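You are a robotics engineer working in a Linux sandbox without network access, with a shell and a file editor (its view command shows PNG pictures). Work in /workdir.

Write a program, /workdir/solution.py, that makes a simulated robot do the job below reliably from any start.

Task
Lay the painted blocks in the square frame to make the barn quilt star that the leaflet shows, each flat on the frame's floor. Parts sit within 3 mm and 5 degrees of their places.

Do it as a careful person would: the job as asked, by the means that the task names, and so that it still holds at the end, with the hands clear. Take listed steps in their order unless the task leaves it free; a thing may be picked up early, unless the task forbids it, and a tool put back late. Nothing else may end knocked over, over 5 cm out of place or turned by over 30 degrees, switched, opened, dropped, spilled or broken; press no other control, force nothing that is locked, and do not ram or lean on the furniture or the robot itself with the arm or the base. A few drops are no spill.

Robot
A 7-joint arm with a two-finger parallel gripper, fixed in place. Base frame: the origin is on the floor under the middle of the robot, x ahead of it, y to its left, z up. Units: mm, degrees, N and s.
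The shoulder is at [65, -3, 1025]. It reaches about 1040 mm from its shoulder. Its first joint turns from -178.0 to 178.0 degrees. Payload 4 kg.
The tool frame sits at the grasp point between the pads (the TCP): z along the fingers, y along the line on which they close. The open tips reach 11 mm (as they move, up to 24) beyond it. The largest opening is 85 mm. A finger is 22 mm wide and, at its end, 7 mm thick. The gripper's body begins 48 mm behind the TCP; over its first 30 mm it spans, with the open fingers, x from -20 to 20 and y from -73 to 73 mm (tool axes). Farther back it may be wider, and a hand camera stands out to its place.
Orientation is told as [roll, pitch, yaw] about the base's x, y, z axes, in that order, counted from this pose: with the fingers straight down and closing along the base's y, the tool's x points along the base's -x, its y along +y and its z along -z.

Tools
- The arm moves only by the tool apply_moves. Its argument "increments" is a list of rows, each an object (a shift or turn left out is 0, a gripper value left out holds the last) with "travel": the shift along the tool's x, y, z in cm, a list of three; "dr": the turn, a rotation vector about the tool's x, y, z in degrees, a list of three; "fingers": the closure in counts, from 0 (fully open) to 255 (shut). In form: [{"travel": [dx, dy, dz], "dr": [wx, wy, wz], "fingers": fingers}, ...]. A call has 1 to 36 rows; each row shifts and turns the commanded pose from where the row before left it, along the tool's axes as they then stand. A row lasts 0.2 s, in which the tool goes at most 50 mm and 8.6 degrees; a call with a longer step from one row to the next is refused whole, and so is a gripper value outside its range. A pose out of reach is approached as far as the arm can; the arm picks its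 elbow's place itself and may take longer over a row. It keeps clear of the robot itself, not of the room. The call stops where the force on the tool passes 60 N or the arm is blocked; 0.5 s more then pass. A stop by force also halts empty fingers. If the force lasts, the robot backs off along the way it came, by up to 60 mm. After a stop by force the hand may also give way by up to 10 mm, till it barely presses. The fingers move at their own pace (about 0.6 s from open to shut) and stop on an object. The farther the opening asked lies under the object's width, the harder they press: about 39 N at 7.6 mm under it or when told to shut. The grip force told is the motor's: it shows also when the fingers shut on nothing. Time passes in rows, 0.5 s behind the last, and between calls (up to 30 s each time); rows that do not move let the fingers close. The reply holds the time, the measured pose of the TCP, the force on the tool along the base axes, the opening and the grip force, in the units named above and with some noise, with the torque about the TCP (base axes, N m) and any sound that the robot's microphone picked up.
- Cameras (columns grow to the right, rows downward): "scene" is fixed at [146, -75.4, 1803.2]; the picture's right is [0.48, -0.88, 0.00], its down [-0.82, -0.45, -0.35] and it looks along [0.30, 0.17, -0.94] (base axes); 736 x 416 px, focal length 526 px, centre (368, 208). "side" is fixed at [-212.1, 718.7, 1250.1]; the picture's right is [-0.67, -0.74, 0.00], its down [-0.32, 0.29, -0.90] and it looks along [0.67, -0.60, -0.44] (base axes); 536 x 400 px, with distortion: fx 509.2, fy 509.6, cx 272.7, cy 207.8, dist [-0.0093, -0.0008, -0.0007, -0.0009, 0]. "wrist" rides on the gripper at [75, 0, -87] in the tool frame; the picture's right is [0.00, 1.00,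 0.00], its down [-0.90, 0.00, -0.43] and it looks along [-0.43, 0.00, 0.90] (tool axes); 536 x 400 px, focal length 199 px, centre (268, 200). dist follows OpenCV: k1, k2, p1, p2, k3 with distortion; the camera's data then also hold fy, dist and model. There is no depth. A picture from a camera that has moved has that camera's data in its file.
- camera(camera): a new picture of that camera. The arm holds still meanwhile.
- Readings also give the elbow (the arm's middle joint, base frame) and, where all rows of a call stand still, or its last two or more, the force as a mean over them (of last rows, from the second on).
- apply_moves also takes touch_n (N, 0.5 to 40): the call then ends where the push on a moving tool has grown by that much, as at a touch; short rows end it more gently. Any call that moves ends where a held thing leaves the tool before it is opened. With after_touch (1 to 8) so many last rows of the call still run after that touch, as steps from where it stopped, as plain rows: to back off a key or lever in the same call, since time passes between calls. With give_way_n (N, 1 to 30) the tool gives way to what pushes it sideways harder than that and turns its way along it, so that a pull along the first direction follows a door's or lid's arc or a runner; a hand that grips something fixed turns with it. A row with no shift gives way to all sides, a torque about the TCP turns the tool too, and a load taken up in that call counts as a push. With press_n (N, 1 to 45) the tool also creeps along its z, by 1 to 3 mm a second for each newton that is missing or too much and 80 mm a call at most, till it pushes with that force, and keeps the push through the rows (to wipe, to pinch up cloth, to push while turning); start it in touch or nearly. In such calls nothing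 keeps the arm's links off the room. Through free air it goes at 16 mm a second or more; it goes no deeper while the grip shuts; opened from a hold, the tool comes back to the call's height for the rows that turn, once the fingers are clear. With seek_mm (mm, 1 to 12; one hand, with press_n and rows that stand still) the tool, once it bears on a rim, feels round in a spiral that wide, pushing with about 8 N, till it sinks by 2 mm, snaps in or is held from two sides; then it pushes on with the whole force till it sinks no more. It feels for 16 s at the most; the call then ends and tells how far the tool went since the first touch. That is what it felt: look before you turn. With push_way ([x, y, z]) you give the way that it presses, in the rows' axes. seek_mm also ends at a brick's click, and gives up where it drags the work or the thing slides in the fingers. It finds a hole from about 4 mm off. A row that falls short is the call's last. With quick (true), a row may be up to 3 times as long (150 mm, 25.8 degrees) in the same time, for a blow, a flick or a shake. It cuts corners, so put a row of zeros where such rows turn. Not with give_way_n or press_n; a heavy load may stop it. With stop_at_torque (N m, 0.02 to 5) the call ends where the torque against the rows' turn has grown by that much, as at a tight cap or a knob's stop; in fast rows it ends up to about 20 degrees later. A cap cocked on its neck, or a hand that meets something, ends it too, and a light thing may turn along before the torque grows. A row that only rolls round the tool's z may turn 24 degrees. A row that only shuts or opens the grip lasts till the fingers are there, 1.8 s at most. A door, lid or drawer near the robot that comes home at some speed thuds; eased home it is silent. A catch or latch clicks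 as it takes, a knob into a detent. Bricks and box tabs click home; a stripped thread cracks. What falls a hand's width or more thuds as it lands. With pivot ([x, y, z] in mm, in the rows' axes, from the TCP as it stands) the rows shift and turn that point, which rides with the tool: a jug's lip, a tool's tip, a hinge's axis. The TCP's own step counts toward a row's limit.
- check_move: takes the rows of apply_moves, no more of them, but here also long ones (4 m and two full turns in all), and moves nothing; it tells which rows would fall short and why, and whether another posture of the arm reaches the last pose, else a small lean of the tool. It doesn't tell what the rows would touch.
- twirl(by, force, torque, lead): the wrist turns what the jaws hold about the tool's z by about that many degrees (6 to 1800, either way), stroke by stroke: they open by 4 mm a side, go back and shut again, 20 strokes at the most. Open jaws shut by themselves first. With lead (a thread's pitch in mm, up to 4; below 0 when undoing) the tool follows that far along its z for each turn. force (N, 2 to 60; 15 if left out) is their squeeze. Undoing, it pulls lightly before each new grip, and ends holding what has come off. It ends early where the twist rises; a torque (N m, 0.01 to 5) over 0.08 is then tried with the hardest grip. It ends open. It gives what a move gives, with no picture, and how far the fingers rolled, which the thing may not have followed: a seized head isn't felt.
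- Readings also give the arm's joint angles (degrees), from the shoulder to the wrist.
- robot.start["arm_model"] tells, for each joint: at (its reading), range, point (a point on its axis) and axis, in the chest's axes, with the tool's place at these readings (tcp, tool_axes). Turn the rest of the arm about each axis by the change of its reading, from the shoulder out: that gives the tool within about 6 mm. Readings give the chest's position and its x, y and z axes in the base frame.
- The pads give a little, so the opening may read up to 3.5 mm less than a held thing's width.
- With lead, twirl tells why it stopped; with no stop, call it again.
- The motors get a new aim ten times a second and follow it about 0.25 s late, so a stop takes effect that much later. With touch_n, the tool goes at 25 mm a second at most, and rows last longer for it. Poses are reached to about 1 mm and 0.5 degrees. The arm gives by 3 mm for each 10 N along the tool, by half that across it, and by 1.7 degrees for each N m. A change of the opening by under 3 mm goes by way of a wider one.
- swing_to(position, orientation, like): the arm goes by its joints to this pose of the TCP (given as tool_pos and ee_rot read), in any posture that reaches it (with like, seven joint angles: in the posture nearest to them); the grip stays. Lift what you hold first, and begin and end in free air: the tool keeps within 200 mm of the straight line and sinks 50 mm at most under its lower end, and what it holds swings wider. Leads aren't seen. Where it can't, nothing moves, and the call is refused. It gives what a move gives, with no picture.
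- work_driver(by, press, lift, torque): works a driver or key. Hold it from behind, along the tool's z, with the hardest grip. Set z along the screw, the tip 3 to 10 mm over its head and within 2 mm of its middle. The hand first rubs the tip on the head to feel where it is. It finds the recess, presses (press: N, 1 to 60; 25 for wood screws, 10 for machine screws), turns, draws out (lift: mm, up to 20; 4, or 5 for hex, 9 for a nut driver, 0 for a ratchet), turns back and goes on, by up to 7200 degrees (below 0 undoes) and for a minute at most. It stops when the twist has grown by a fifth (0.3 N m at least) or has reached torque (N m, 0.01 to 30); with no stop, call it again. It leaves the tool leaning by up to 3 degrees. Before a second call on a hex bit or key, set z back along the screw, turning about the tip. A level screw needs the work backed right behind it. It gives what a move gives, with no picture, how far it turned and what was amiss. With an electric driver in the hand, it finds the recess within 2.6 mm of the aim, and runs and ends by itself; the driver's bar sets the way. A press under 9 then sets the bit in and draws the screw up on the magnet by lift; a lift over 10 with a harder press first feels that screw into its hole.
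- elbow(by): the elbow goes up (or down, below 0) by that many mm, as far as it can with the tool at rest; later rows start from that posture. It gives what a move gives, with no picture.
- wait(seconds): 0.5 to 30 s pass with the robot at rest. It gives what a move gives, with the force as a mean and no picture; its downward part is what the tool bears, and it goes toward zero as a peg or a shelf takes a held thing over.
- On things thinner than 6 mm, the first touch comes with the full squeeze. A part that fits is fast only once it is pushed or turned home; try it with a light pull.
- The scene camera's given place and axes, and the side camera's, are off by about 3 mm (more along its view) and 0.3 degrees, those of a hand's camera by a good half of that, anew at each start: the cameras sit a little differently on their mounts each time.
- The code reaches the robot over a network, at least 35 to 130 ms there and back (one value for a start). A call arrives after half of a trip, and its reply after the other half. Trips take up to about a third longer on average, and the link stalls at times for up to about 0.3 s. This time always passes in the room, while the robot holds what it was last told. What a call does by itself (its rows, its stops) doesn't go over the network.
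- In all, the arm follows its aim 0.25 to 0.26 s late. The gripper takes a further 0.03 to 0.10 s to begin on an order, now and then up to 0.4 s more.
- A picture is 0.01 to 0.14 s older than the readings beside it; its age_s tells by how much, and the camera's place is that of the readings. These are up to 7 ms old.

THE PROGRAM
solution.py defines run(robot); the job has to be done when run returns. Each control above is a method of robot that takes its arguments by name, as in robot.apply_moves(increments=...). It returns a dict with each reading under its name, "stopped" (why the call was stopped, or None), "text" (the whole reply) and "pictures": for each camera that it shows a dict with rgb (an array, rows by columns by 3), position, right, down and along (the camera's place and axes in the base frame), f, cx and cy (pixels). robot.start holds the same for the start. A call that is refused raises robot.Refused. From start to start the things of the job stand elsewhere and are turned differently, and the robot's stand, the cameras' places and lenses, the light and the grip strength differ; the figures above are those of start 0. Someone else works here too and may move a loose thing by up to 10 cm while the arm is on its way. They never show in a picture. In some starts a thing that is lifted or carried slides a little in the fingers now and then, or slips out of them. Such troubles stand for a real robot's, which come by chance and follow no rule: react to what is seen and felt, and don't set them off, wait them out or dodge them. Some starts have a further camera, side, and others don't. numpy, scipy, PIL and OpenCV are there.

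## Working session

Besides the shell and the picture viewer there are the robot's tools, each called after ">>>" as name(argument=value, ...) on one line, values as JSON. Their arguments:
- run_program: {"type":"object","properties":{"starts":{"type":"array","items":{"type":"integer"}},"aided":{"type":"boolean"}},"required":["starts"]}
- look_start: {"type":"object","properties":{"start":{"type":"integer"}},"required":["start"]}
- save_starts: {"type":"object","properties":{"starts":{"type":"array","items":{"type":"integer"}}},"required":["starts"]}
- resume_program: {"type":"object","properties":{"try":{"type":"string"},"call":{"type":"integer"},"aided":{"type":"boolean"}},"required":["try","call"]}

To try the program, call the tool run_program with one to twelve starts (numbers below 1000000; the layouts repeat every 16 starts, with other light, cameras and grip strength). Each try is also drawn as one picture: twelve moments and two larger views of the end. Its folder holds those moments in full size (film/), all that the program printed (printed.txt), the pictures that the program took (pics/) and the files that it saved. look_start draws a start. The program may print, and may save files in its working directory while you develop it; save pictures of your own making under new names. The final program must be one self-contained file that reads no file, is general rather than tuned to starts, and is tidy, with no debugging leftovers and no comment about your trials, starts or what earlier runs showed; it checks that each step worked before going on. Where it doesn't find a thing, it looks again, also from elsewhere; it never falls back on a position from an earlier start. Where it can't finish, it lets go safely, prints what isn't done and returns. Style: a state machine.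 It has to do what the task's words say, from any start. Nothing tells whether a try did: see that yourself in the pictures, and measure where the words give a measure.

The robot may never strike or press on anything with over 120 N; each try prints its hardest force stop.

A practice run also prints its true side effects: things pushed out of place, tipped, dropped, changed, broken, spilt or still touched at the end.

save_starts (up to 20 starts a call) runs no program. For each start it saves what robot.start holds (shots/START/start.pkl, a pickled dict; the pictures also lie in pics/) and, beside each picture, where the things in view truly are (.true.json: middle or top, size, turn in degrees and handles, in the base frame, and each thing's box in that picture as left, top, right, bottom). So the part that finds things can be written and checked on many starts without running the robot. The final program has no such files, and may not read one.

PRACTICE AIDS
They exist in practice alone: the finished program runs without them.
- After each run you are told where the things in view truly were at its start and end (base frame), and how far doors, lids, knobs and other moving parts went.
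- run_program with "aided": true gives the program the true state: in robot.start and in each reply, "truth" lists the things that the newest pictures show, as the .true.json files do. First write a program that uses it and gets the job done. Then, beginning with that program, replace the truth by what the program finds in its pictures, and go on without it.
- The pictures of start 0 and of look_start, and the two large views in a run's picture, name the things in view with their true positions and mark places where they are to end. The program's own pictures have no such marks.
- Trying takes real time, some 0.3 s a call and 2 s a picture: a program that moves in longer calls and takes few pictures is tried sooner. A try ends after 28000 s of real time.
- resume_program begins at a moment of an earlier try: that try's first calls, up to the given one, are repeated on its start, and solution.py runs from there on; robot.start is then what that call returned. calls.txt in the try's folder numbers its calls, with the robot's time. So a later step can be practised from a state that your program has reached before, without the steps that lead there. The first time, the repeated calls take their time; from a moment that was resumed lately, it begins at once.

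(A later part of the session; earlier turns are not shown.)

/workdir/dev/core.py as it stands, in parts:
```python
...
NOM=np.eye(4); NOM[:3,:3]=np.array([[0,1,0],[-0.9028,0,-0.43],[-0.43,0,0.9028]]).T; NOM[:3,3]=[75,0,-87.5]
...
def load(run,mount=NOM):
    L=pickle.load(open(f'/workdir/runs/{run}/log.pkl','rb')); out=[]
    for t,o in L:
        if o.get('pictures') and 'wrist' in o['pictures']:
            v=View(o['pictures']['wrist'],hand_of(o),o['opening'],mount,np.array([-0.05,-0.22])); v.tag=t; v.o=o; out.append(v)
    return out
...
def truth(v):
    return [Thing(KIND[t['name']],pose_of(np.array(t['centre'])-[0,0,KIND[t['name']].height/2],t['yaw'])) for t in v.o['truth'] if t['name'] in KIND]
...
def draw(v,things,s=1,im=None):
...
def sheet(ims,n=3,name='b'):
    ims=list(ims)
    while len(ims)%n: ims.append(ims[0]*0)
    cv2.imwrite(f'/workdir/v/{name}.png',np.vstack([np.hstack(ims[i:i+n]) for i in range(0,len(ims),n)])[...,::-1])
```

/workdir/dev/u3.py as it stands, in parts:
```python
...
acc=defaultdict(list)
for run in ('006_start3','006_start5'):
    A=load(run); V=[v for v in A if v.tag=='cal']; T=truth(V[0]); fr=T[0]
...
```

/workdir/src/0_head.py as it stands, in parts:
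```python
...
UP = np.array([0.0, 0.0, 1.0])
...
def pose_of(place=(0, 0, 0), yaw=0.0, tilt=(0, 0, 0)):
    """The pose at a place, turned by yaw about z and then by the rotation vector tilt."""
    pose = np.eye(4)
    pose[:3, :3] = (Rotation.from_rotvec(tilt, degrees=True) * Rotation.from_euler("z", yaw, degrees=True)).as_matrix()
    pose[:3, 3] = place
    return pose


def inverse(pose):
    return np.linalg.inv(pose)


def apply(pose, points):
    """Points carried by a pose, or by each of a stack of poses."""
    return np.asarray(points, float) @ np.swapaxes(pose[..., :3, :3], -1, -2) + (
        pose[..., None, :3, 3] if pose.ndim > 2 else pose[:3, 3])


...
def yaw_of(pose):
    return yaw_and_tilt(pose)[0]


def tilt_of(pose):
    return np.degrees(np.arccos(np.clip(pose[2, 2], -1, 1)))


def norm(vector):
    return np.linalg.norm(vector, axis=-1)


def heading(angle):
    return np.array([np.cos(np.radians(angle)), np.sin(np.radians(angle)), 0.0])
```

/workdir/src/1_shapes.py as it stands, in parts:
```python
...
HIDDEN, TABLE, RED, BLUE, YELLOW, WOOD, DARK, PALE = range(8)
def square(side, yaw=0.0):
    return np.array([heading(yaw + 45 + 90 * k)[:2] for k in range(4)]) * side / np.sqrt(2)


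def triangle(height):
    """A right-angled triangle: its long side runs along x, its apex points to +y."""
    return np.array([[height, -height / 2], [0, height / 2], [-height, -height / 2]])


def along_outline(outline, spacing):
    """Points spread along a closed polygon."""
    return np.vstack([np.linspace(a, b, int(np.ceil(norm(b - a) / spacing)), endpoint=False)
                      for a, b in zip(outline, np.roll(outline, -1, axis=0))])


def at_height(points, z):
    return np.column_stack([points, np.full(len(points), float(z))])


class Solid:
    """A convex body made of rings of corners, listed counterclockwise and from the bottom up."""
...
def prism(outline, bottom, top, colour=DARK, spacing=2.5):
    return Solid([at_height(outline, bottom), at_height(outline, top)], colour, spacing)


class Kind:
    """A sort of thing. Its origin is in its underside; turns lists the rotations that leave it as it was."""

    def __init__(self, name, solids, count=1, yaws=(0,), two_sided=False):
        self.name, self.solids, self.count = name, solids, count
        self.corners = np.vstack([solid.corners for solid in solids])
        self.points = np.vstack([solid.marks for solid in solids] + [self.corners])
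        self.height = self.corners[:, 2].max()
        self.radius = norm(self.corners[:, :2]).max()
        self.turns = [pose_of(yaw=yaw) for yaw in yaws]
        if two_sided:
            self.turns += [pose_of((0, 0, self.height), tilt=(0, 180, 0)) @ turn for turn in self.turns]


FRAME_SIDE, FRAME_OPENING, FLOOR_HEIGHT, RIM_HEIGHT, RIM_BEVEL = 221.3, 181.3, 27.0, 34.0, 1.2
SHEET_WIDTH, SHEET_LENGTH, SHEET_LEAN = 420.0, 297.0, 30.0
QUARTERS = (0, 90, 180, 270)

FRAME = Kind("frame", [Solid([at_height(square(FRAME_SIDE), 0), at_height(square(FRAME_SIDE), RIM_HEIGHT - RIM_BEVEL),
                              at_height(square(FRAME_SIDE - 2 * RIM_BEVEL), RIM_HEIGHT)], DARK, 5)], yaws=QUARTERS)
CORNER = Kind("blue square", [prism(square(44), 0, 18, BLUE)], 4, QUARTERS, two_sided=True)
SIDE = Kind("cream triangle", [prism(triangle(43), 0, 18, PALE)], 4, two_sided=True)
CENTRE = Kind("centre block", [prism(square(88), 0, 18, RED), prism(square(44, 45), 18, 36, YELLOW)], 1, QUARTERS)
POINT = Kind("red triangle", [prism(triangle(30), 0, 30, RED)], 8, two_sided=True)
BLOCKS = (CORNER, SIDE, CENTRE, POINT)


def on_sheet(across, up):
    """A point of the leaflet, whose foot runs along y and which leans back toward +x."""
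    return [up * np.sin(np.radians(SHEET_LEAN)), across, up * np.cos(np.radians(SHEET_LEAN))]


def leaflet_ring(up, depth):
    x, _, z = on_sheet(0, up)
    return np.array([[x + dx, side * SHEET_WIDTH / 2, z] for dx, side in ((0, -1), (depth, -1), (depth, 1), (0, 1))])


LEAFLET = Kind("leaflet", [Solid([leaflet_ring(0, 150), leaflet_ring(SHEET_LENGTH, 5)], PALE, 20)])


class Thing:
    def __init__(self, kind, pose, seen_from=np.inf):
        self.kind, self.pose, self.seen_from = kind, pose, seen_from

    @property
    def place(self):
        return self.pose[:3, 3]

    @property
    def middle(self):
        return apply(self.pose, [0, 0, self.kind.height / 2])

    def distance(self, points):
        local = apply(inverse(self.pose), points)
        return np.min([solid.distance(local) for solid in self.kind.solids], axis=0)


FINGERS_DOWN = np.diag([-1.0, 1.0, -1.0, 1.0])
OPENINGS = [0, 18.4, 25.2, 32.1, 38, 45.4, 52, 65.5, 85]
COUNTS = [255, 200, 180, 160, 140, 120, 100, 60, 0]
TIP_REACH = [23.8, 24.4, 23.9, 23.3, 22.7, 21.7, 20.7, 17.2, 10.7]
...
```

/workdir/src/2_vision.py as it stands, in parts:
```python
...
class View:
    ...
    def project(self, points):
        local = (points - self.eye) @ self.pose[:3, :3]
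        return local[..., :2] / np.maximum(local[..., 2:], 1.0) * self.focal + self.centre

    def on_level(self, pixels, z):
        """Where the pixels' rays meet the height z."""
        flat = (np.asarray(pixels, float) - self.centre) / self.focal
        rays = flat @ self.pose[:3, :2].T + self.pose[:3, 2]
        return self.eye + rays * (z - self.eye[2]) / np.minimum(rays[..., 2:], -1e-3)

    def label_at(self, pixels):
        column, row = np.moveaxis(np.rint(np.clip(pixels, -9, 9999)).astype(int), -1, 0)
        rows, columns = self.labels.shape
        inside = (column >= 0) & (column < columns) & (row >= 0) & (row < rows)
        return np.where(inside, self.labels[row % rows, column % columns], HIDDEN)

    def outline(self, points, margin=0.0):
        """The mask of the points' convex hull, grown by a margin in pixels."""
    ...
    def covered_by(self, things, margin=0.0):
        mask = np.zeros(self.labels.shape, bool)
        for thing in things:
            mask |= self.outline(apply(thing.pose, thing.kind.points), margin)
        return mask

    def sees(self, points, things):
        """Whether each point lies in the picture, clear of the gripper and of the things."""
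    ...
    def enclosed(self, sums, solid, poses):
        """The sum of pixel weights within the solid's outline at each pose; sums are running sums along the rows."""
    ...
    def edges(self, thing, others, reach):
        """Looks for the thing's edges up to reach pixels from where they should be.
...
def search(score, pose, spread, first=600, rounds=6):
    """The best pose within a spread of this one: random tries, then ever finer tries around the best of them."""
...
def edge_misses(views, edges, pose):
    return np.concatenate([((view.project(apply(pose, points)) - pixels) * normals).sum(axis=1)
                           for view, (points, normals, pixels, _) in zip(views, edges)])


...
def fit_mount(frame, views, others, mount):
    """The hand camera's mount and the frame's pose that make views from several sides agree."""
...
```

```bash
cd /workdir; python - <<'E'
s=open('src/1_shapes.py').read()
s=s.replace('''def at_height(points, z):''','''def over_outline(outline, spacing, inset=0.0):
    """Points on a grid within a convex polygon, at least inset from its border."""
    low, high = outline.min(axis=0), outline.max(axis=0)
    axes = [np.linspace(a, b, int((b - a) / spacing) + 2) for a, b in zip(low + inset, high - inset)]
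    grid = np.stack(np.meshgrid(*axes), axis=-1).reshape(-1, 2)
    contour = outline.astype(np.float32)
    return grid[[cv2.pointPolygonTest(contour, tuple(point), True) > inset - 0.01 for point in grid]]


def at_height(points, z):''')
a=s.index('class Kind:'); b=s.index('class Thing:')
s=s[:a]+'''class Kind:
    """A sort of thing, with its origin in its underside.

    tops are (outline, height, colour) of its upper faces; turns are the rotations that leave it as it was."""

    def __init__(self, name, solids, tops, count=1, yaws=(0,), two_sided=False):
        self.name, self.solids, self.count = name, solids, count
        self.corners = np.vstack([solid.corners for solid in solids])
        self.points = np.vstack([solid.marks for solid in solids] + [self.corners])
        self.height = self.corners[:, 2].max()
        self.radius = norm(self.corners[:, :2]).max()
        self.turns = [pose_of(yaw=yaw) for yaw in yaws]
        self.flips = [np.eye(4)] + [pose_of((0, 0, self.height), tilt=(0, 180, 0))] * two_sided
        self.surface = np.vstack([self.points, tops])


def block_kind(name, layers, count, yaws=(0,)):
    """A block made of layers (outline, bottom, top, colour); its probes are points that show those colours."""
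    solids = [prism(*layer) for layer in layers]
    tops = [at_height(over_outline(outline, 4, 2.5), top) for outline, _, top, _ in layers]
    tops = [top[[all(other.distance(point + UP) > 1.5 for other in solids if other is not solid) for point in top]]
            for top, solid in zip(tops, solids)]
    kind = Kind(name, solids, np.vstack(tops), count, yaws, two_sided=len(layers) == 1)
    kind.probes = np.vstack(tops)
    kind.probe_colours = np.repeat([solid.colour for solid in solids], [len(top) for top in tops])
    return kind


def on_sheet(points):
    """Points (across, up) of the leaflet's sheet, whose foot runs along y and which leans back toward +x."""
    across, up = np.asarray(points, float).T
    return np.column_stack([up * np.sin(np.radians(SHEET_LEAN)), across, up * np.cos(np.radians(SHEET_LEAN))])


def leaflet_ring(up, depth):
    left, right = on_sheet([(-SHEET_WIDTH / 2, up), (SHEET_WIDTH / 2, up)])
    return np.array([left, left + [depth, 0, 0], right + [depth, 0, 0], right])


UNIT, GAP = 45.0, 1.2
FRAME_OPENING = 4 * UNIT + GAP
FRAME_SIDE, FLOOR_HEIGHT, RIM_HEIGHT, RIM_BEVEL = FRAME_OPENING + 40, 27.0, 34.0, 1.2
SHEET_WIDTH, SHEET_LENGTH, SHEET_LEAN = 420.0, 297.0, 30.0
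SHEET = np.array([[-1, 0], [1, 0], [1, 1], [-1, 1]]) * [SHEET_WIDTH / 2, SHEET_LENGTH]
QUARTERS = (0, 90, 180, 270)

FRAME = Kind("frame", [Solid([at_height(square(FRAME_SIDE), 0), at_height(square(FRAME_SIDE), RIM_HEIGHT - RIM_BEVEL),
                              at_height(square(FRAME_SIDE - 2 * RIM_BEVEL), RIM_HEIGHT)], DARK, 5)],
             np.vstack([at_height(over_outline(square(FRAME_OPENING), 6), FLOOR_HEIGHT)]
                       + [at_height(along_outline(square(FRAME_OPENING + 10 * k), 5), RIM_HEIGHT) for k in range(5)]),
             yaws=QUARTERS)
LEAFLET = Kind("leaflet", [Solid([leaflet_ring(0, 150), leaflet_ring(SHEET_LENGTH, 5)], PALE, 15)],
               on_sheet(over_outline(SHEET, 18)))
CORNER = block_kind("blue square", [(square(43.7), 0, 18, BLUE)], 4, QUARTERS)
SIDE = block_kind("cream triangle", [(triangle(43.3), 0, 18, PALE)], 4)
CENTRE = block_kind("centre block", [(square(88.7), 0, 18, RED), (square(44, 45), 18, 36, YELLOW)], 1, QUARTERS)
POINT = block_kind("red triangle", [(triangle(30.1), 0, 30, RED)], 8)
BLOCKS = (CORNER, SIDE, CENTRE, POINT)


'''+s[b:]
a=s.index('class Thing:'); b=s.index('FINGERS_DOWN =')
s=s[:a]+'''class Thing:
    """Something on the table. sure says that its edges were found in place, from seen_from mm away."""

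    def __init__(self, kind, pose, sure=True, seen_from=np.inf):
        self.kind, self.pose, self.sure, self.seen_from = kind, pose, sure, seen_from

    @property
    def place(self):
        return self.pose[:3, 3]

    @property
    def middle(self):
        return apply(self.pose, [0, 0, self.kind.height / 2])

    def distance(self, points):
        local = apply(inverse(self.pose), points)
        return np.min([solid.distance(local) for solid in self.kind.solids], axis=0)


'''+s[b:]
open('src/1_shapes.py','w').write(s)
E
cat > src/4_scene.py <<'E'

# ---------------------------------------------------------------- what is on the table

def pattern(*parts):
    """Points, each with a score for every colour that a picture may show there."""
    scores = [[values.get(colour, 0.0) for colour in range(8)] for points, values in parts for _ in points]
    return np.vstack([points for points, _ in parts]), np.array(scores)


FRAME_PATTERN = pattern(
    (at_height(np.vstack([along_outline(square(FRAME_SIDE - inset), 14) for inset in (10, 28)]), RIM_HEIGHT),
     {DARK: 1, PALE: 0.3, TABLE: -2, WOOD: -0.5}),
    (at_height(np.vstack([along_outline(square(side), 20) for side in (90, 160)]), RIM_HEIGHT),
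     {WOOD: 1, RED: 1, BLUE: 1, YELLOW: 1, PALE: 0.3, TABLE: -2, DARK: -0.5}),
    (at_height(along_outline(square(FRAME_SIDE + 14), 14), RIM_HEIGHT), {TABLE: 1, WOOD: 0.3, DARK: -0.5}))
BORDER = along_outline(SHEET * [0.975, 0.965] + [0, 5], 10)
AROUND = along_outline(SHEET * [1.03, 1.04] - [0, 6], 10)
LEAFLET_PATTERN = pattern(
    (on_sheet(BORDER[BORDER[:, 1] < 200]), {PALE: 1, DARK: 0.5, TABLE: -2}),
    (on_sheet(over_outline(SHEET, 45, 20)), {PALE: 0.5, DARK: 0.5, RED: 1, BLUE: 1, WOOD: 0.5, TABLE: -2}),
    (on_sheet(AROUND[AROUND[:, 1] < 200]), {TABLE: 1, PALE: -0.5}))


def pattern_score(views, marks):
    points, scores = marks
    return lambda poses: sum(scores[np.arange(len(points)), view.label_at(view.project(apply(poses, points)))].sum(axis=1)
                             for view in views)


def agreement(view, marks, pose, others):
    """The share of a pattern that is in sight, and its mean score there."""
    points, scores = apply(pose, marks[0]), marks[1]
    seen = view.sees(points, others)
    return seen.mean(), scores[seen, view.label_at(view.project(points[seen]))].sum() / max(seen.sum(), 1)


def blobs(mask, least):
    """The pixels (column, row) of each patch of a mask, the largest first."""
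    mask = cv2.morphologyEx(mask.astype(np.uint8), cv2.MORPH_OPEN, np.ones((3, 3), np.uint8))
    _, numbers, stats, _ = cv2.connectedComponentsWithStats(mask, connectivity=4)
    order = [k for k in np.argsort(-stats[:, 4]) if k and stats[k, 4] >= least]
    return [np.argwhere(numbers == k)[:, ::-1] for k in order]


class Scene:
    """The frame, the leaflet and the blocks, kept up to date from each picture."""

    def __init__(self):
        self.frame = self.leaflet = None
        self.blocks = []
        self.spots = np.stack(np.meshgrid(*[np.arange(-1100.0, 1101, 10)] * 2), axis=-1)
        self.tabletop = np.zeros(self.spots.shape[:2], bool)

    @property
    def table(self):
        return self.frame.place[2]

    def things(self, *but):
        return [thing for thing in [self.frame, self.leaflet, *self.blocks] if thing and thing not in but]

    def in_frame(self, point, margin=0.0):
        return abs(apply(inverse(self.frame.pose), point)[:2]).max() < FRAME_OPENING / 2 + margin

    def find_frame(self, view):
        """Finds the empty frame, and from its size the table's height."""
        for pixels in blobs(view.labels == WOOD, 800):
            corners = view.on_level(pixels, view.eye[2] - 100)
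            middle, sides, yaw = cv2.minAreaRect(corners[:, :2].astype(np.float32))
            depth = 100 * FRAME_OPENING / max(sides)
            if min(sides) < 0.75 * max(sides) or not 200 < depth < 800:
                continue
            place = view.eye + (np.append(middle, corners[0, 2]) - view.eye) * depth / 100 - FLOOR_HEIGHT * UP
            pose, _ = search(pattern_score([view], FRAME_PATTERN), pose_of(place, yaw), [25, 25, 30, 0, 0, 10])
            fit = Fit(Thing(FRAME, pose), [view], [], [10, 10, 20, 0, 0, 5])
            share, score = agreement(view, FRAME_PATTERN, fit.pose, [])
            if share > 0.85 and score > 0.7 and fit.support > 0.6:
                self.frame = Thing(FRAME, fit.pose)
                return

    def find_leaflet(self, view):
        """Finds the leaflet, which stands behind the frame and faces the robot."""
        score = pattern_score([view], LEAFLET_PATTERN)
        bearing = np.degrees(np.arctan2(self.frame.place[1], self.frame.place[0]))
        pose, _ = search(score, pose_of(self.frame.place + 230 * heading(bearing), bearing), [280, 280, 0, 0, 0, 60], 6000)
        pose, _ = search(score, pose, [30, 30, 0, 0, 0, 8])
        share, score = agreement(view, LEAFLET_PATTERN, pose, [])
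        if share > 0.7 and score > 0.7:
            self.leaflet = Thing(LEAFLET, pose)

    def update(self, view, held=None):
        self.tabletop |= view.label_at(view.project(np.dstack([self.spots, np.full(self.tabletop.shape, self.table)]))) == TABLE
        self.follow_leaflet(view)
        self.follow_frame(view, held)
        for block in self.blocks[:]:
            if block is not held:
                self.follow_block(view, block)
        for kind in (CENTRE, POINT, CORNER, SIDE):
            self.find_blocks(view, kind)

    def follow_leaflet(self, view):
        others = self.things(self.leaflet)
        share, score = agreement(view, LEAFLET_PATTERN, self.leaflet.pose, others)
        if share > 0.3 and score < 0.55:
            pose, _ = search(pattern_score([view], LEAFLET_PATTERN), self.leaflet.pose, [110, 110, 0, 0, 0, 25], 3000)
            share, score = agreement(view, LEAFLET_PATTERN, pose, others)
            if share > 0.3 and score > 0.75:
                self.leaflet.pose = pose

    def follow_frame(self, view, held):
        """Fits the frame anew, and moves the blocks in it along. frame.sure tells whether this view pinned it down."""
        frame = self.frame
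        inside = [block for block in self.blocks if block is not held and self.in_frame(block.place, 20)]
        others = self.things(frame, *inside)
        frame.sure = False
        if agreement(view, FRAME_PATTERN, frame.pose, others)[0] < 0.2:
            return
        for moved in (False, True):
            pose = frame.pose
            if moved:
                pose, _ = search(pattern_score([view], FRAME_PATTERN), pose, [120, 120, 0, 0, 0, 45], 5000, 7)
            shift = pose @ inverse(frame.pose)
            carried = [Thing(block.kind, shift @ block.pose) for block in inside]
            fit = Fit(Thing(FRAME, pose), [view], others + carried, [4, 4, 0, 0, 0, 2], (6, 3, 1.5))
            share, score = agreement(view, FRAME_PATTERN, fit.pose, others)
            pinned = norm(fit.doubt[:2]) < 1.0
            if score > 0.65 and fit.support > 0.4 and (not moved or pinned and share > 0.25):
                if pinned:
                    self.move_frame(fit.pose, inside)
                    frame.sure = norm(fit.doubt[:2]) < 0.5
                return

    def move_frame(self, pose, inside):
        shift = pose @ inverse(self.frame.pose)
        for thing in [self.frame, *inside]:
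            thing.pose = shift @ thing.pose

    def showing(self, view, block):
        """The share of a block's top that is in sight, and the share of that which has its colour."""
        probes = apply(block.pose, block.kind.probes)
        seen = view.sees(probes, self.things(block, *[self.frame] * self.in_frame(block.place)))
        right = view.label_at(view.project(probes[seen])) == block.kind.probe_colours[seen]
        if block.kind is CENTRE:
            right |= view.label_at(view.project(probes[seen])) == YELLOW
        return seen.mean(), right.sum() / max(seen.sum(), 1)

    def follow_block(self, view, block):
        """Refines a block's pose, or forgets it if it is no longer there."""
        share, right = self.showing(view, block)
        distance = norm(block.place - view.eye)
        if share < 0.6 or right > 0.9 and distance > max(1.1 * block.seen_from, 220):
            return
        if right < 0.6 and (distance < 1.5 * block.seen_from or right < 0.3):
            self.blocks.remove(block)
        elif tilt_of(block.pose) < 2 and (self.frame.sure or not self.in_frame(block.place)):
            fit = Fit(block, [view], self.things(block), (0.5 if self.in_frame(block.place) else 3) * ON_A_LEVEL)
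            if fit.support < 0.6 and not self.in_frame(block.place):
                fit = self.fit_flat(view, block, 12, 25)
            if fit.support > 0.6:
                block.pose, block.sure, block.seen_from = fit.pose, True, distance
            elif share > 0.9 and distance < 220 and not self.in_frame(block.place):
                block.sure = False

    def outline_score(self, views, block):
        """Scores poses of a block by how well its outline takes in the unexplained pixels of its colour."""
        others = self.things(block, *[self.frame] * self.in_frame(block.place, 20))
        sums = []
        for view in views:
            covered = view.covered_by(others)
            for solid in block.kind.solids:
                own = view.labels == solid.colour
                weights = np.where(own, 1.0, np.where(covered, -0.2, -1.0))
                weights[own & self.explained(view, solid.colour, block, 0) | (view.labels == HIDDEN)] = 0
                if block.kind is CENTRE and solid.colour == RED:
                    weights[view.labels == YELLOW] = 1
                sums.append((view, solid, np.pad(weights.cumsum(axis=1), ((0, 0), (1, 0)))))
        return lambda poses: sum(view.enclosed(rows, solid, poses) for view, solid, rows in sums)

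    def explained(self, view, colour, but=None, margin=2.0):
        """The pixels where a colour is no sign of a further block."""
        alike = [block for block in self.blocks if block is not but and colour in block.kind.probe_colours]
        mask = view.covered_by(alike, margin) | view.covered_by([self.leaflet], margin + 1)
        if colour == PALE:
            mask |= ~view.outline(at_height(self.table_outline(), self.table))
        return mask

    def table_outline(self):
        solid = cv2.erode(self.tabletop.astype(np.uint8), np.ones((3, 3), np.uint8)) > 0
        hull = cv2.convexHull(np.vstack([self.spots[solid], self.frame.place[:2]]).astype(np.float32))[:, 0]
        return along_outline(hull.astype(float), 15) if len(hull) > 2 else hull

    def fit_flat(self, view, block, reach, turn):
        pose, _ = search(self.outline_score([view], block), block.pose, [reach, reach, 0, 0, 0, turn], 100 + 3 * turn)
        return Fit(Thing(block.kind, pose), [view], self.things(block), 3 * ON_A_LEVEL)

    def find_blocks(self, view, kind):
        """Adds the blocks of a kind that the view shows and that are not known yet."""
        solid = kind.solids[-1]
        top = cv2.contourArea(solid.corners[-len(solid.corners) // 2:, :2].astype(np.float32))
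        for pixels in blobs((view.labels == solid.colour) & ~self.explained(view, solid.colour), 25):
            middle = view.on_level(pixels.mean(axis=0), self.table + FLOOR_HEIGHT + solid.middle[2])
            level = self.table + FLOOR_HEIGHT * self.in_frame(middle)
            middle = view.on_level(pixels.mean(axis=0), level + solid.middle[2])
            depth = (middle - view.eye) @ view.pose[:3, 2]
            size = len(pixels) * (depth / view.focal) ** 2 / top
            if not 0.3 < size < 7 or norm(middle - view.eye) > 2.2 * (view.eye[2] - level) or not self.on_table(view, pixels):
                continue
            block = Thing(kind, pose_of([*middle[:2], level]), seen_from=norm(middle - view.eye))
            fit = self.fit_flat(view, block, 25, 180 // len(kind.turns))
            block.pose, block.sure = fit.pose, fit.support > 0.6
            share, right = self.showing(view, block)
            crowded = any(norm(other.middle - block.middle) < 15 for other in self.blocks)
            if share > 0.6 and not crowded and right > (0.8 if block.sure else 0.5) and (kind is not SIDE or fit.support > 0.45):
                self.blocks.append(block)

    def on_table(self, view, pixels):
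        """Whether a patch is set in the table or the frame, and not in the room beyond."""
        patch = np.zeros(view.labels.shape, np.uint8)
        patch[pixels[:, 1], pixels[:, 0]] = 1
        ring = (cv2.dilate(patch, np.ones((11, 11), np.uint8)) > cv2.dilate(patch, np.ones((5, 5), np.uint8)))
        ring &= (view.labels != HIDDEN) & (view.labels != RED)
        return ring.sum() < 10 or ((view.labels == TABLE) | view.covered_by([self.frame]))[ring].mean() > 0.4

    def examine(self, block, views):
        """Finds a block's pose, however it lies, from several views. Returns whether its edges bear that pose out."""
        score = self.outline_score(views, block)
        lower = pose_of((0, 0, -block.kind.height / 2))
        faces = block.kind.solids[0].normals[[0] if block.kind is CENTRE else [0, 2] if block.kind is CORNER else [0, 2, 4]]
        fits = []
        for face in faces:
            for _ in range(3):
                start = pose_of(block.middle)
                start[:3, :3] = Rotation.align_vectors([-UP], [face])[0].as_matrix()
                pose, _ = search(lambda poses: score(poses @ lower), start, [22, 22, 22, 30, 30, 180], 1500)
                pose, value = search(lambda poses: score(poses @ lower), pose, [8, 8, 8, 25, 25, 25], 200, 8)
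                fits.append((value, Fit(Thing(block.kind, pose @ lower), views, self.things(block), [3, 3, 3, 6, 6, 6])))
        most = max(value for value, _ in fits)
        _, fit = max(fits, key=lambda item: item[0] / max(most, 1) + item[1].support)
        block.pose = max((fit.pose @ flip for flip in block.kind.flips), key=lambda pose: pose[2, 2])
        block.sure, block.seen_from = fit.support > 0.5, min(norm(view.eye - block.place) for view in views)
        return block.sure

E
cat > dev/u4.py <<'E'
from core import *
ims=[]
for run in sys.argv[1:]:
    A=load(run); V=[v for v in A if v.tag=='survey']; s=Scene(); t=time.time()
    s.find_frame(V[0]); print('frame',s.frame.place,yaw_of(s.frame.pose),time.time()-t); t=time.time()
    s.find_leaflet(V[0]); print('leaflet',s.leaflet and (s.leaflet.place,yaw_of(s.leaflet.pose),agreement(V[0],LEAFLET_PATTERN,s.leaflet.pose,[])),time.time()-t)
    for i,v in enumerate(A[:12]):
        t=time.time(); s.update(v); print(v.tag,[sum(b.kind is k for b in s.blocks) for k in BLOCKS],'unsure',sum(not b.sure for b in s.blocks),s.frame.sure,'%.2f'%(time.time()-t))
        if i in(0,2,4): ims.append(draw(v,s.things()))
    T=truth(V[0])
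    print([ '%.1f'%min(norm(b.place-t.place) for b in s.blocks if b.kind is t.kind) for t in T[1:]])
sheet(ims)
E
cd dev; python u4.py 010_start4 010_start10 006_start3
```

```text
frame [445.95  65.03 741.68] 4.157989121113315 0.11904621124267578
leaflet (array([687.89,  35.72, 741.68]), np.float64(-0.12165079013000966), (np.float64(0.8), np.float64(0.9228723404255319))) 0.8255620002746582Traceback (most recent call last):
  File "/workdir/dev/u4.py", line 8, in <module>
    t=time.time(); s.update(v); print(v.tag,[sum(b.kind is k for b in s.blocks) for k in BLOCKS],'unsure',sum(not b.sure for b in s.blocks),s.frame.sure,'%.2f'%(time.time()-t))
                   ~~~~~~~~^^^
  File "<string>", line 690, in update
  File "<string>", line 800, in find_blocks
  File "<string>", line 784, in fit_flat
  File "<string>", line 757, in outline_score
TypeError: can't multiply sequence by non-int of type 'numpy.bool'
```

```bash
cd /workdir; python - <<'E'
s=open('src/4_scene.py').read()
s=s.replace("        return abs(apply(inverse(self.frame.pose), point)[:2]).max() < FRAME_OPENING / 2 + margin\n","""        return abs(apply(inverse(self.frame.pose), point)[:2]).max() < FRAME_OPENING / 2 + margin

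    def in_front_of(self, block):
        \"\"\"The things that may hide a block's top.\"\"\"
        return self.things(block, self.frame if self.in_frame(block.place, 20) else None)
""")
s=s.replace("self.things(block, *[self.frame] * self.in_frame(block.place))","self.in_front_of(block)").replace("self.things(block, *[self.frame] * self.in_frame(block.place, 20))","self.in_front_of(block)")
open('src/4_scene.py','w').write(s)
E
cd dev; python u4.py 010_start4 010_start10 006_start3
```

```text
frame [445.95  65.03 741.68] 4.157989121113315 0.10068011283874512
leaflet (array([687.89,  35.72, 741.68]), np.float64(-0.12165079013000966), (np.float64(0.8), np.float64(0.9228723404255319))) 0.8127410411834717
survey [2, 4, 0, 9] unsure 0 True 0.47
survey [3, 4, 0, 11] unsure 1 True 0.41
survey [3, 4, 0, 11] unsure 0 False 0.13
survey [4, 4, 0, 11] unsure 0 True 0.27
survey [4, 4, 0, 11] unsure 0 False 0.10
hover [4, 4, 0, 11] unsure 0 False 0.20
at [4, 4, 0, 11] unsure 0 False 0.10
held [4, 4, 0, 11] unsure 0 False 0.08
lifted [4, 4, 0, 12] unsure 1 False 0.22
carried [4, 4, 0, 12] unsure 1 False 0.15
down [4, 4, 0, 11] unsure 0 False 0.06
released [4, 4, 0, 11] unsure 0 False 0.08
['2.2', '2.6', '2.0', '1.9', '2.3', '2.0', '2.0', '2.4', '1.9', '2.4', '2.9', '1.7', '2.1', '2.0', '2.4']
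frame [372.16 426.53 739.07] 55.003699137212756 0.04600882530212402
leaflet (array([546.71, 460.31, 739.07]), np.float64(43.574805789413425), (np.float64(0.7276595744680852), np.float64(0.9239766081871345))) 0.19276738166809082
survey [4, 4, 0, 8] unsure 0 True 0.54
survey [4, 4, 0, 10] unsure 1 True 0.28
survey [4, 4, 0, 10] unsure 1 False 0.15
survey [4, 4, 0, 10] unsure 1 True 0.15
survey [4, 4, 0, 10] unsure 1 False 0.05
hover [4, 4, 0, 10] unsure 1 True 0.22
at [4, 4, 0, 10] unsure 1 True 0.16
held [4, 4, 0, 10] unsure 1 True 0.12
lifted [4, 4, 0, 11] unsure 2 True 0.17
carried [4, 4, 0, 11] unsure 2 True 0.30
down [4, 4, 0, 10] unsure 1 True 0.13
released [4, 4, 0, 10] unsure 1 True 0.11
['1.0', '2.4', '2.1', '2.0', '1.0', '3.7', '3.0', '1.7', '0.9', '2.2', '148.1', '1.6', '2.0', '1.6', '1.6']
frame [438.7  443.92 738.59] 43.67027097258988 0.048412322998046875
leaflet (array([580.34, 507.12, 738.59]), np.float64(44.19063622636317), (np.float64(0.8212765957446808), np.float64(0.883419689119171))) 0.19205522537231445
survey [1, 3, 0, 6] unsure 0 True 0.31
cal [1, 3, 0, 6] unsure 0 True 0.09
cal [2, 3, 0, 6] unsure 1 True 0.18
cal [2, 4, 0, 8] unsure 1 True 0.22
cal [2, 4, 0, 8] unsure 1 True 0.07
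cal [2, 4, 0, 8] unsure 1 True 0.04
cal [2, 4, 0, 8] unsure 1 True 0.09
hover [2, 4, 1, 6] unsure 0 True 0.15
near [2, 4, 1, 6] unsure 0 True 0.06
at [2, 5, 1, 6] unsure 0 False 0.12
held [2, 5, 1, 6] unsure 0 False 0.11
lifted [2, 4, 1, 6] unsure 1 True 0.14
['383.8', '1.7', '89.4', '2.1', '98.1', '2.4', '3.4', '1.9', '1.5', '2.8', '1.8', '179.9', '46.0', '1.4', '191.8']
```

View /workdir/v/b.png

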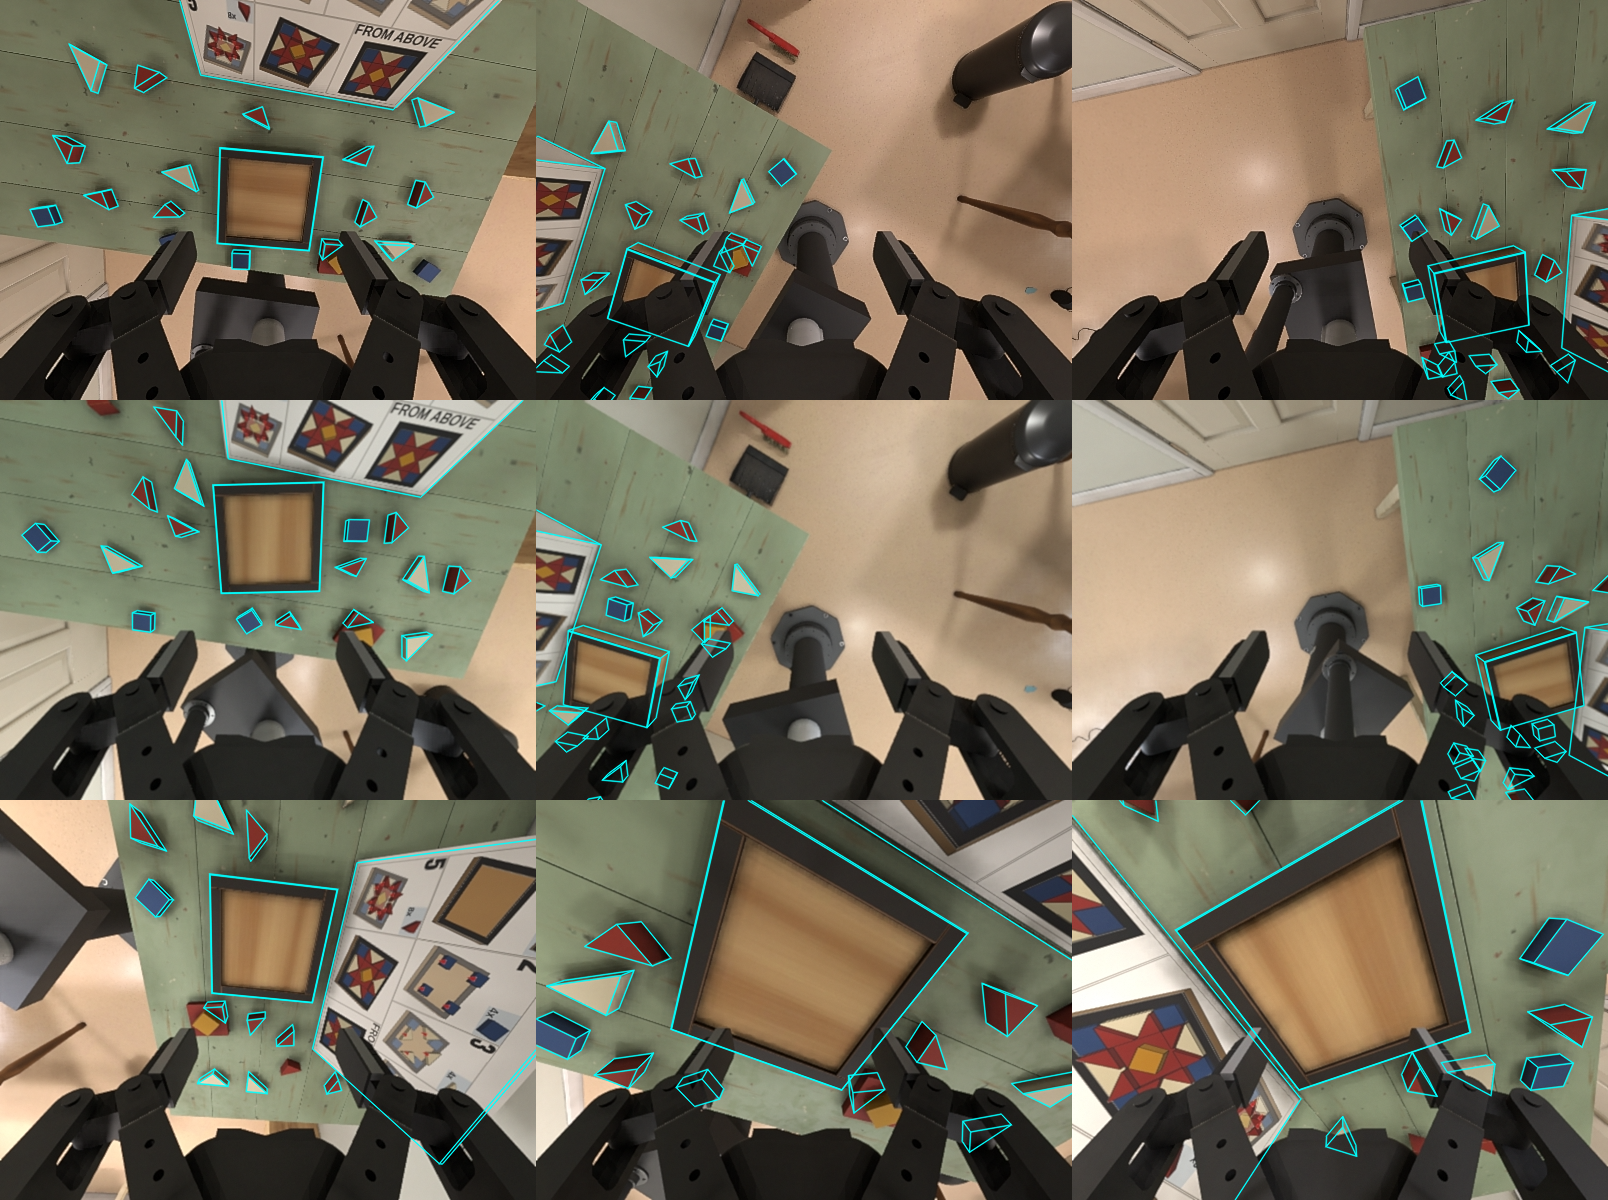

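```bash
cd /workdir; python - <<'E'
s=open('src/4_scene.py').read()
old=s[s.index("            if not 0.3 < size < 7"):s.index("    def examine")]
new='''            if not 0.3 < size < 7 or norm(middle - view.eye) > 2.3 * (view.eye[2] - level):
                continue
            if kind is not CENTRE and not self.on_table(view, pixels):
                continue
            block = Thing(kind, pose_of([*middle[:2], level]), seen_from=norm(middle - view.eye))
            fit = self.fit_flat(view, block, 25, 180 // len(kind.turns))
            block.pose, block.sure = fit.pose, fit.support > 0.6
            share, right = self.showing(view, block)
            if share > 0.55 and right > (0.7 if block.sure else 0.5) and (kind is not SIDE or fit.support > 0.45):
                self.add(block)

    def add(self, block):
        """Takes a block in, unless it would share its room with one that is better known."""
        rivals = [other for other in self.blocks
                  if min(other.distance(block.middle), block.distance(other.middle)) < 0]
        if block.kind is CENTRE and block.sure or all(block.sure and not other.sure for other in rivals):
            self.blocks = [other for other in self.blocks if other not in rivals] + [block]

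    def on_table(self, view, pixels):
        """Whether a patch is set in the table or the frame, and is neither part of the room nor of the centre block."""
        patch = np.zeros(view.labels.shape, np.uint8)
        patch[pixels[:, 1], pixels[:, 0]] = 1
        ring = (cv2.dilate(patch, np.ones((11, 11), np.uint8)) > cv2.dilate(patch, np.ones((5, 5), np.uint8)))
        ring &= (view.labels != HIDDEN) & ~view.covered_by(self.blocks, 1)
        if (view.labels[ring] == YELLOW).sum() > 5:
            return False
        return ring.sum() < 10 or ((view.labels == TABLE) | view.covered_by([self.frame]))[ring].mean() > 0.4

'''
s=s.replace(old,new)
open('src/4_scene.py','w').write(s)
E
cat > dev/u5.py <<'E'
from core import *
for run in ('006_start3','006_start5'):
    A=load(run); V=[v for v in A if v.tag=='cal']; T=truth(V[0]); fr=T[0]
    m,p,sup=fit_mount(fr,V,T[1:],NOM)
    for v in A: v.aim(m)
    s=Scene(); s.frame=Thing(FRAME,p); s.find_leaflet(A[0])
    for v in A[:10]: s.update(v)
    c=[b for b in s.blocks if b.kind is CENTRE][0]
    W=[v for v in A if s.showing(v,c)[0]>0.5 and norm(v.eye-c.place)<330]; print(len(W),[round(norm(v.eye-c.place)) for v in W])
    def test(ps,ph,ks,kh):
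        k=block_kind('c',[(square(ps),0,ph,RED),(square(ks,45),ph,kh,YELLOW)],1); o=[t for t in s.things(c) if t.kind is not POINT]
        f=Fit(Thing(k,c.pose),W,o,3*ON_A_LEVEL); E=[v.edges(Thing(k,f.pose),o,3) for v in W]; r=edge_misses(W,E,f.pose); w=np.concatenate([e[3] for e in E])
        return np.mean(np.where(w>0,np.minimum(r**2,1),1))
    x=[88.7,18,44,36]
    for it in range(3):
        for i in range(4):
            c_=[(test(*(x[:i]+[x[i]+d]+x[i+1:])),x[i]+d) for d in np.array([-2,-1,0,1,2])/(it+1)]; x[i]=min(c_)[1]
        print(x,min(c_)[0])
E
cd dev; python u5.py;python u4.py 010_start4 010_start10 | grep -v -e at -e held
```

```text
0 []
frame [445.95  65.03 741.68] 4.157989121113315 0.10190439224243164
survey [2, 4, 0, 8] unsure 0 True 0.42
survey [3, 4, 1, 8] unsure 0 True 0.39
survey [3, 4, 1, 8] unsure 0 False 0.07
survey [4, 4, 1, 8] unsure 0 True 0.29
survey [4, 4, 1, 8] unsure 0 False 0.08
hover [4, 4, 1, 8] unsure 0 False 0.13
lifted [4, 4, 1, 9] unsure 1 False 0.15
carried [4, 4, 1, 9] unsure 1 False 0.15
down [4, 4, 1, 8] unsure 0 False 0.05
released [4, 4, 1, 8] unsure 0 False 0.05
['2.2', '2.6', '2.0', '1.9', '2.3', '2.0', '2.0', '2.4', '1.9', '2.4', '2.9', '1.7', '2.1', '2.0', '2.4']
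frame [372.17 426.55 738.89] 54.99218026082536 0.05309653282165527
survey [4, 4, 0, 7] unsure 0 True 0.53
survey [4, 4, 1, 7] unsure 0 True 0.27
survey [4, 4, 1, 7] unsure 0 False 0.10
survey [4, 4, 1, 7] unsure 0 True 0.14
survey [4, 4, 1, 7] unsure 0 False 0.05
hover [4, 4, 1, 7] unsure 0 True 0.16
lifted [4, 4, 1, 8] unsure 1 True 0.16
carried [4, 4, 1, 8] unsure 1 True 0.31
down [4, 4, 1, 7] unsure 0 True 0.14
released [4, 4, 1, 7] unsure 0 True 0.11
['1.2', '2.7', '2.3', '2.4', '1.2', '4.0', '3.2', '1.9', '1.1', '2.4', '148.1', '1.7', '2.1', '1.7', '1.8']Traceback (most recent call last):
  File "/workdir/dev/u5.py", line 17, in <module>
    c_=[(test(*(x[:i]+[x[i]+d]+x[i+1:])),x[i]+d) for d in np.array([-2,-1,0,1,2])/(it+1)]; x[i]=min(c_)[1]
         ~~~~^^^^^^^^^^^^^^^^^^^^^^^^^^^
  File "/workdir/dev/u5.py", line 12, in test
    f=Fit(Thing(k,c.pose),W,o,3*ON_A_LEVEL); E=[v.edges(Thing(k,f.pose),o,3) for v in W]; r=edge_misses(W,E,f.pose); w=np.concatenate([e[3] for e in E])
  File "<string>", line 453, in __init__
ValueError: need at least one array to concatenate
```

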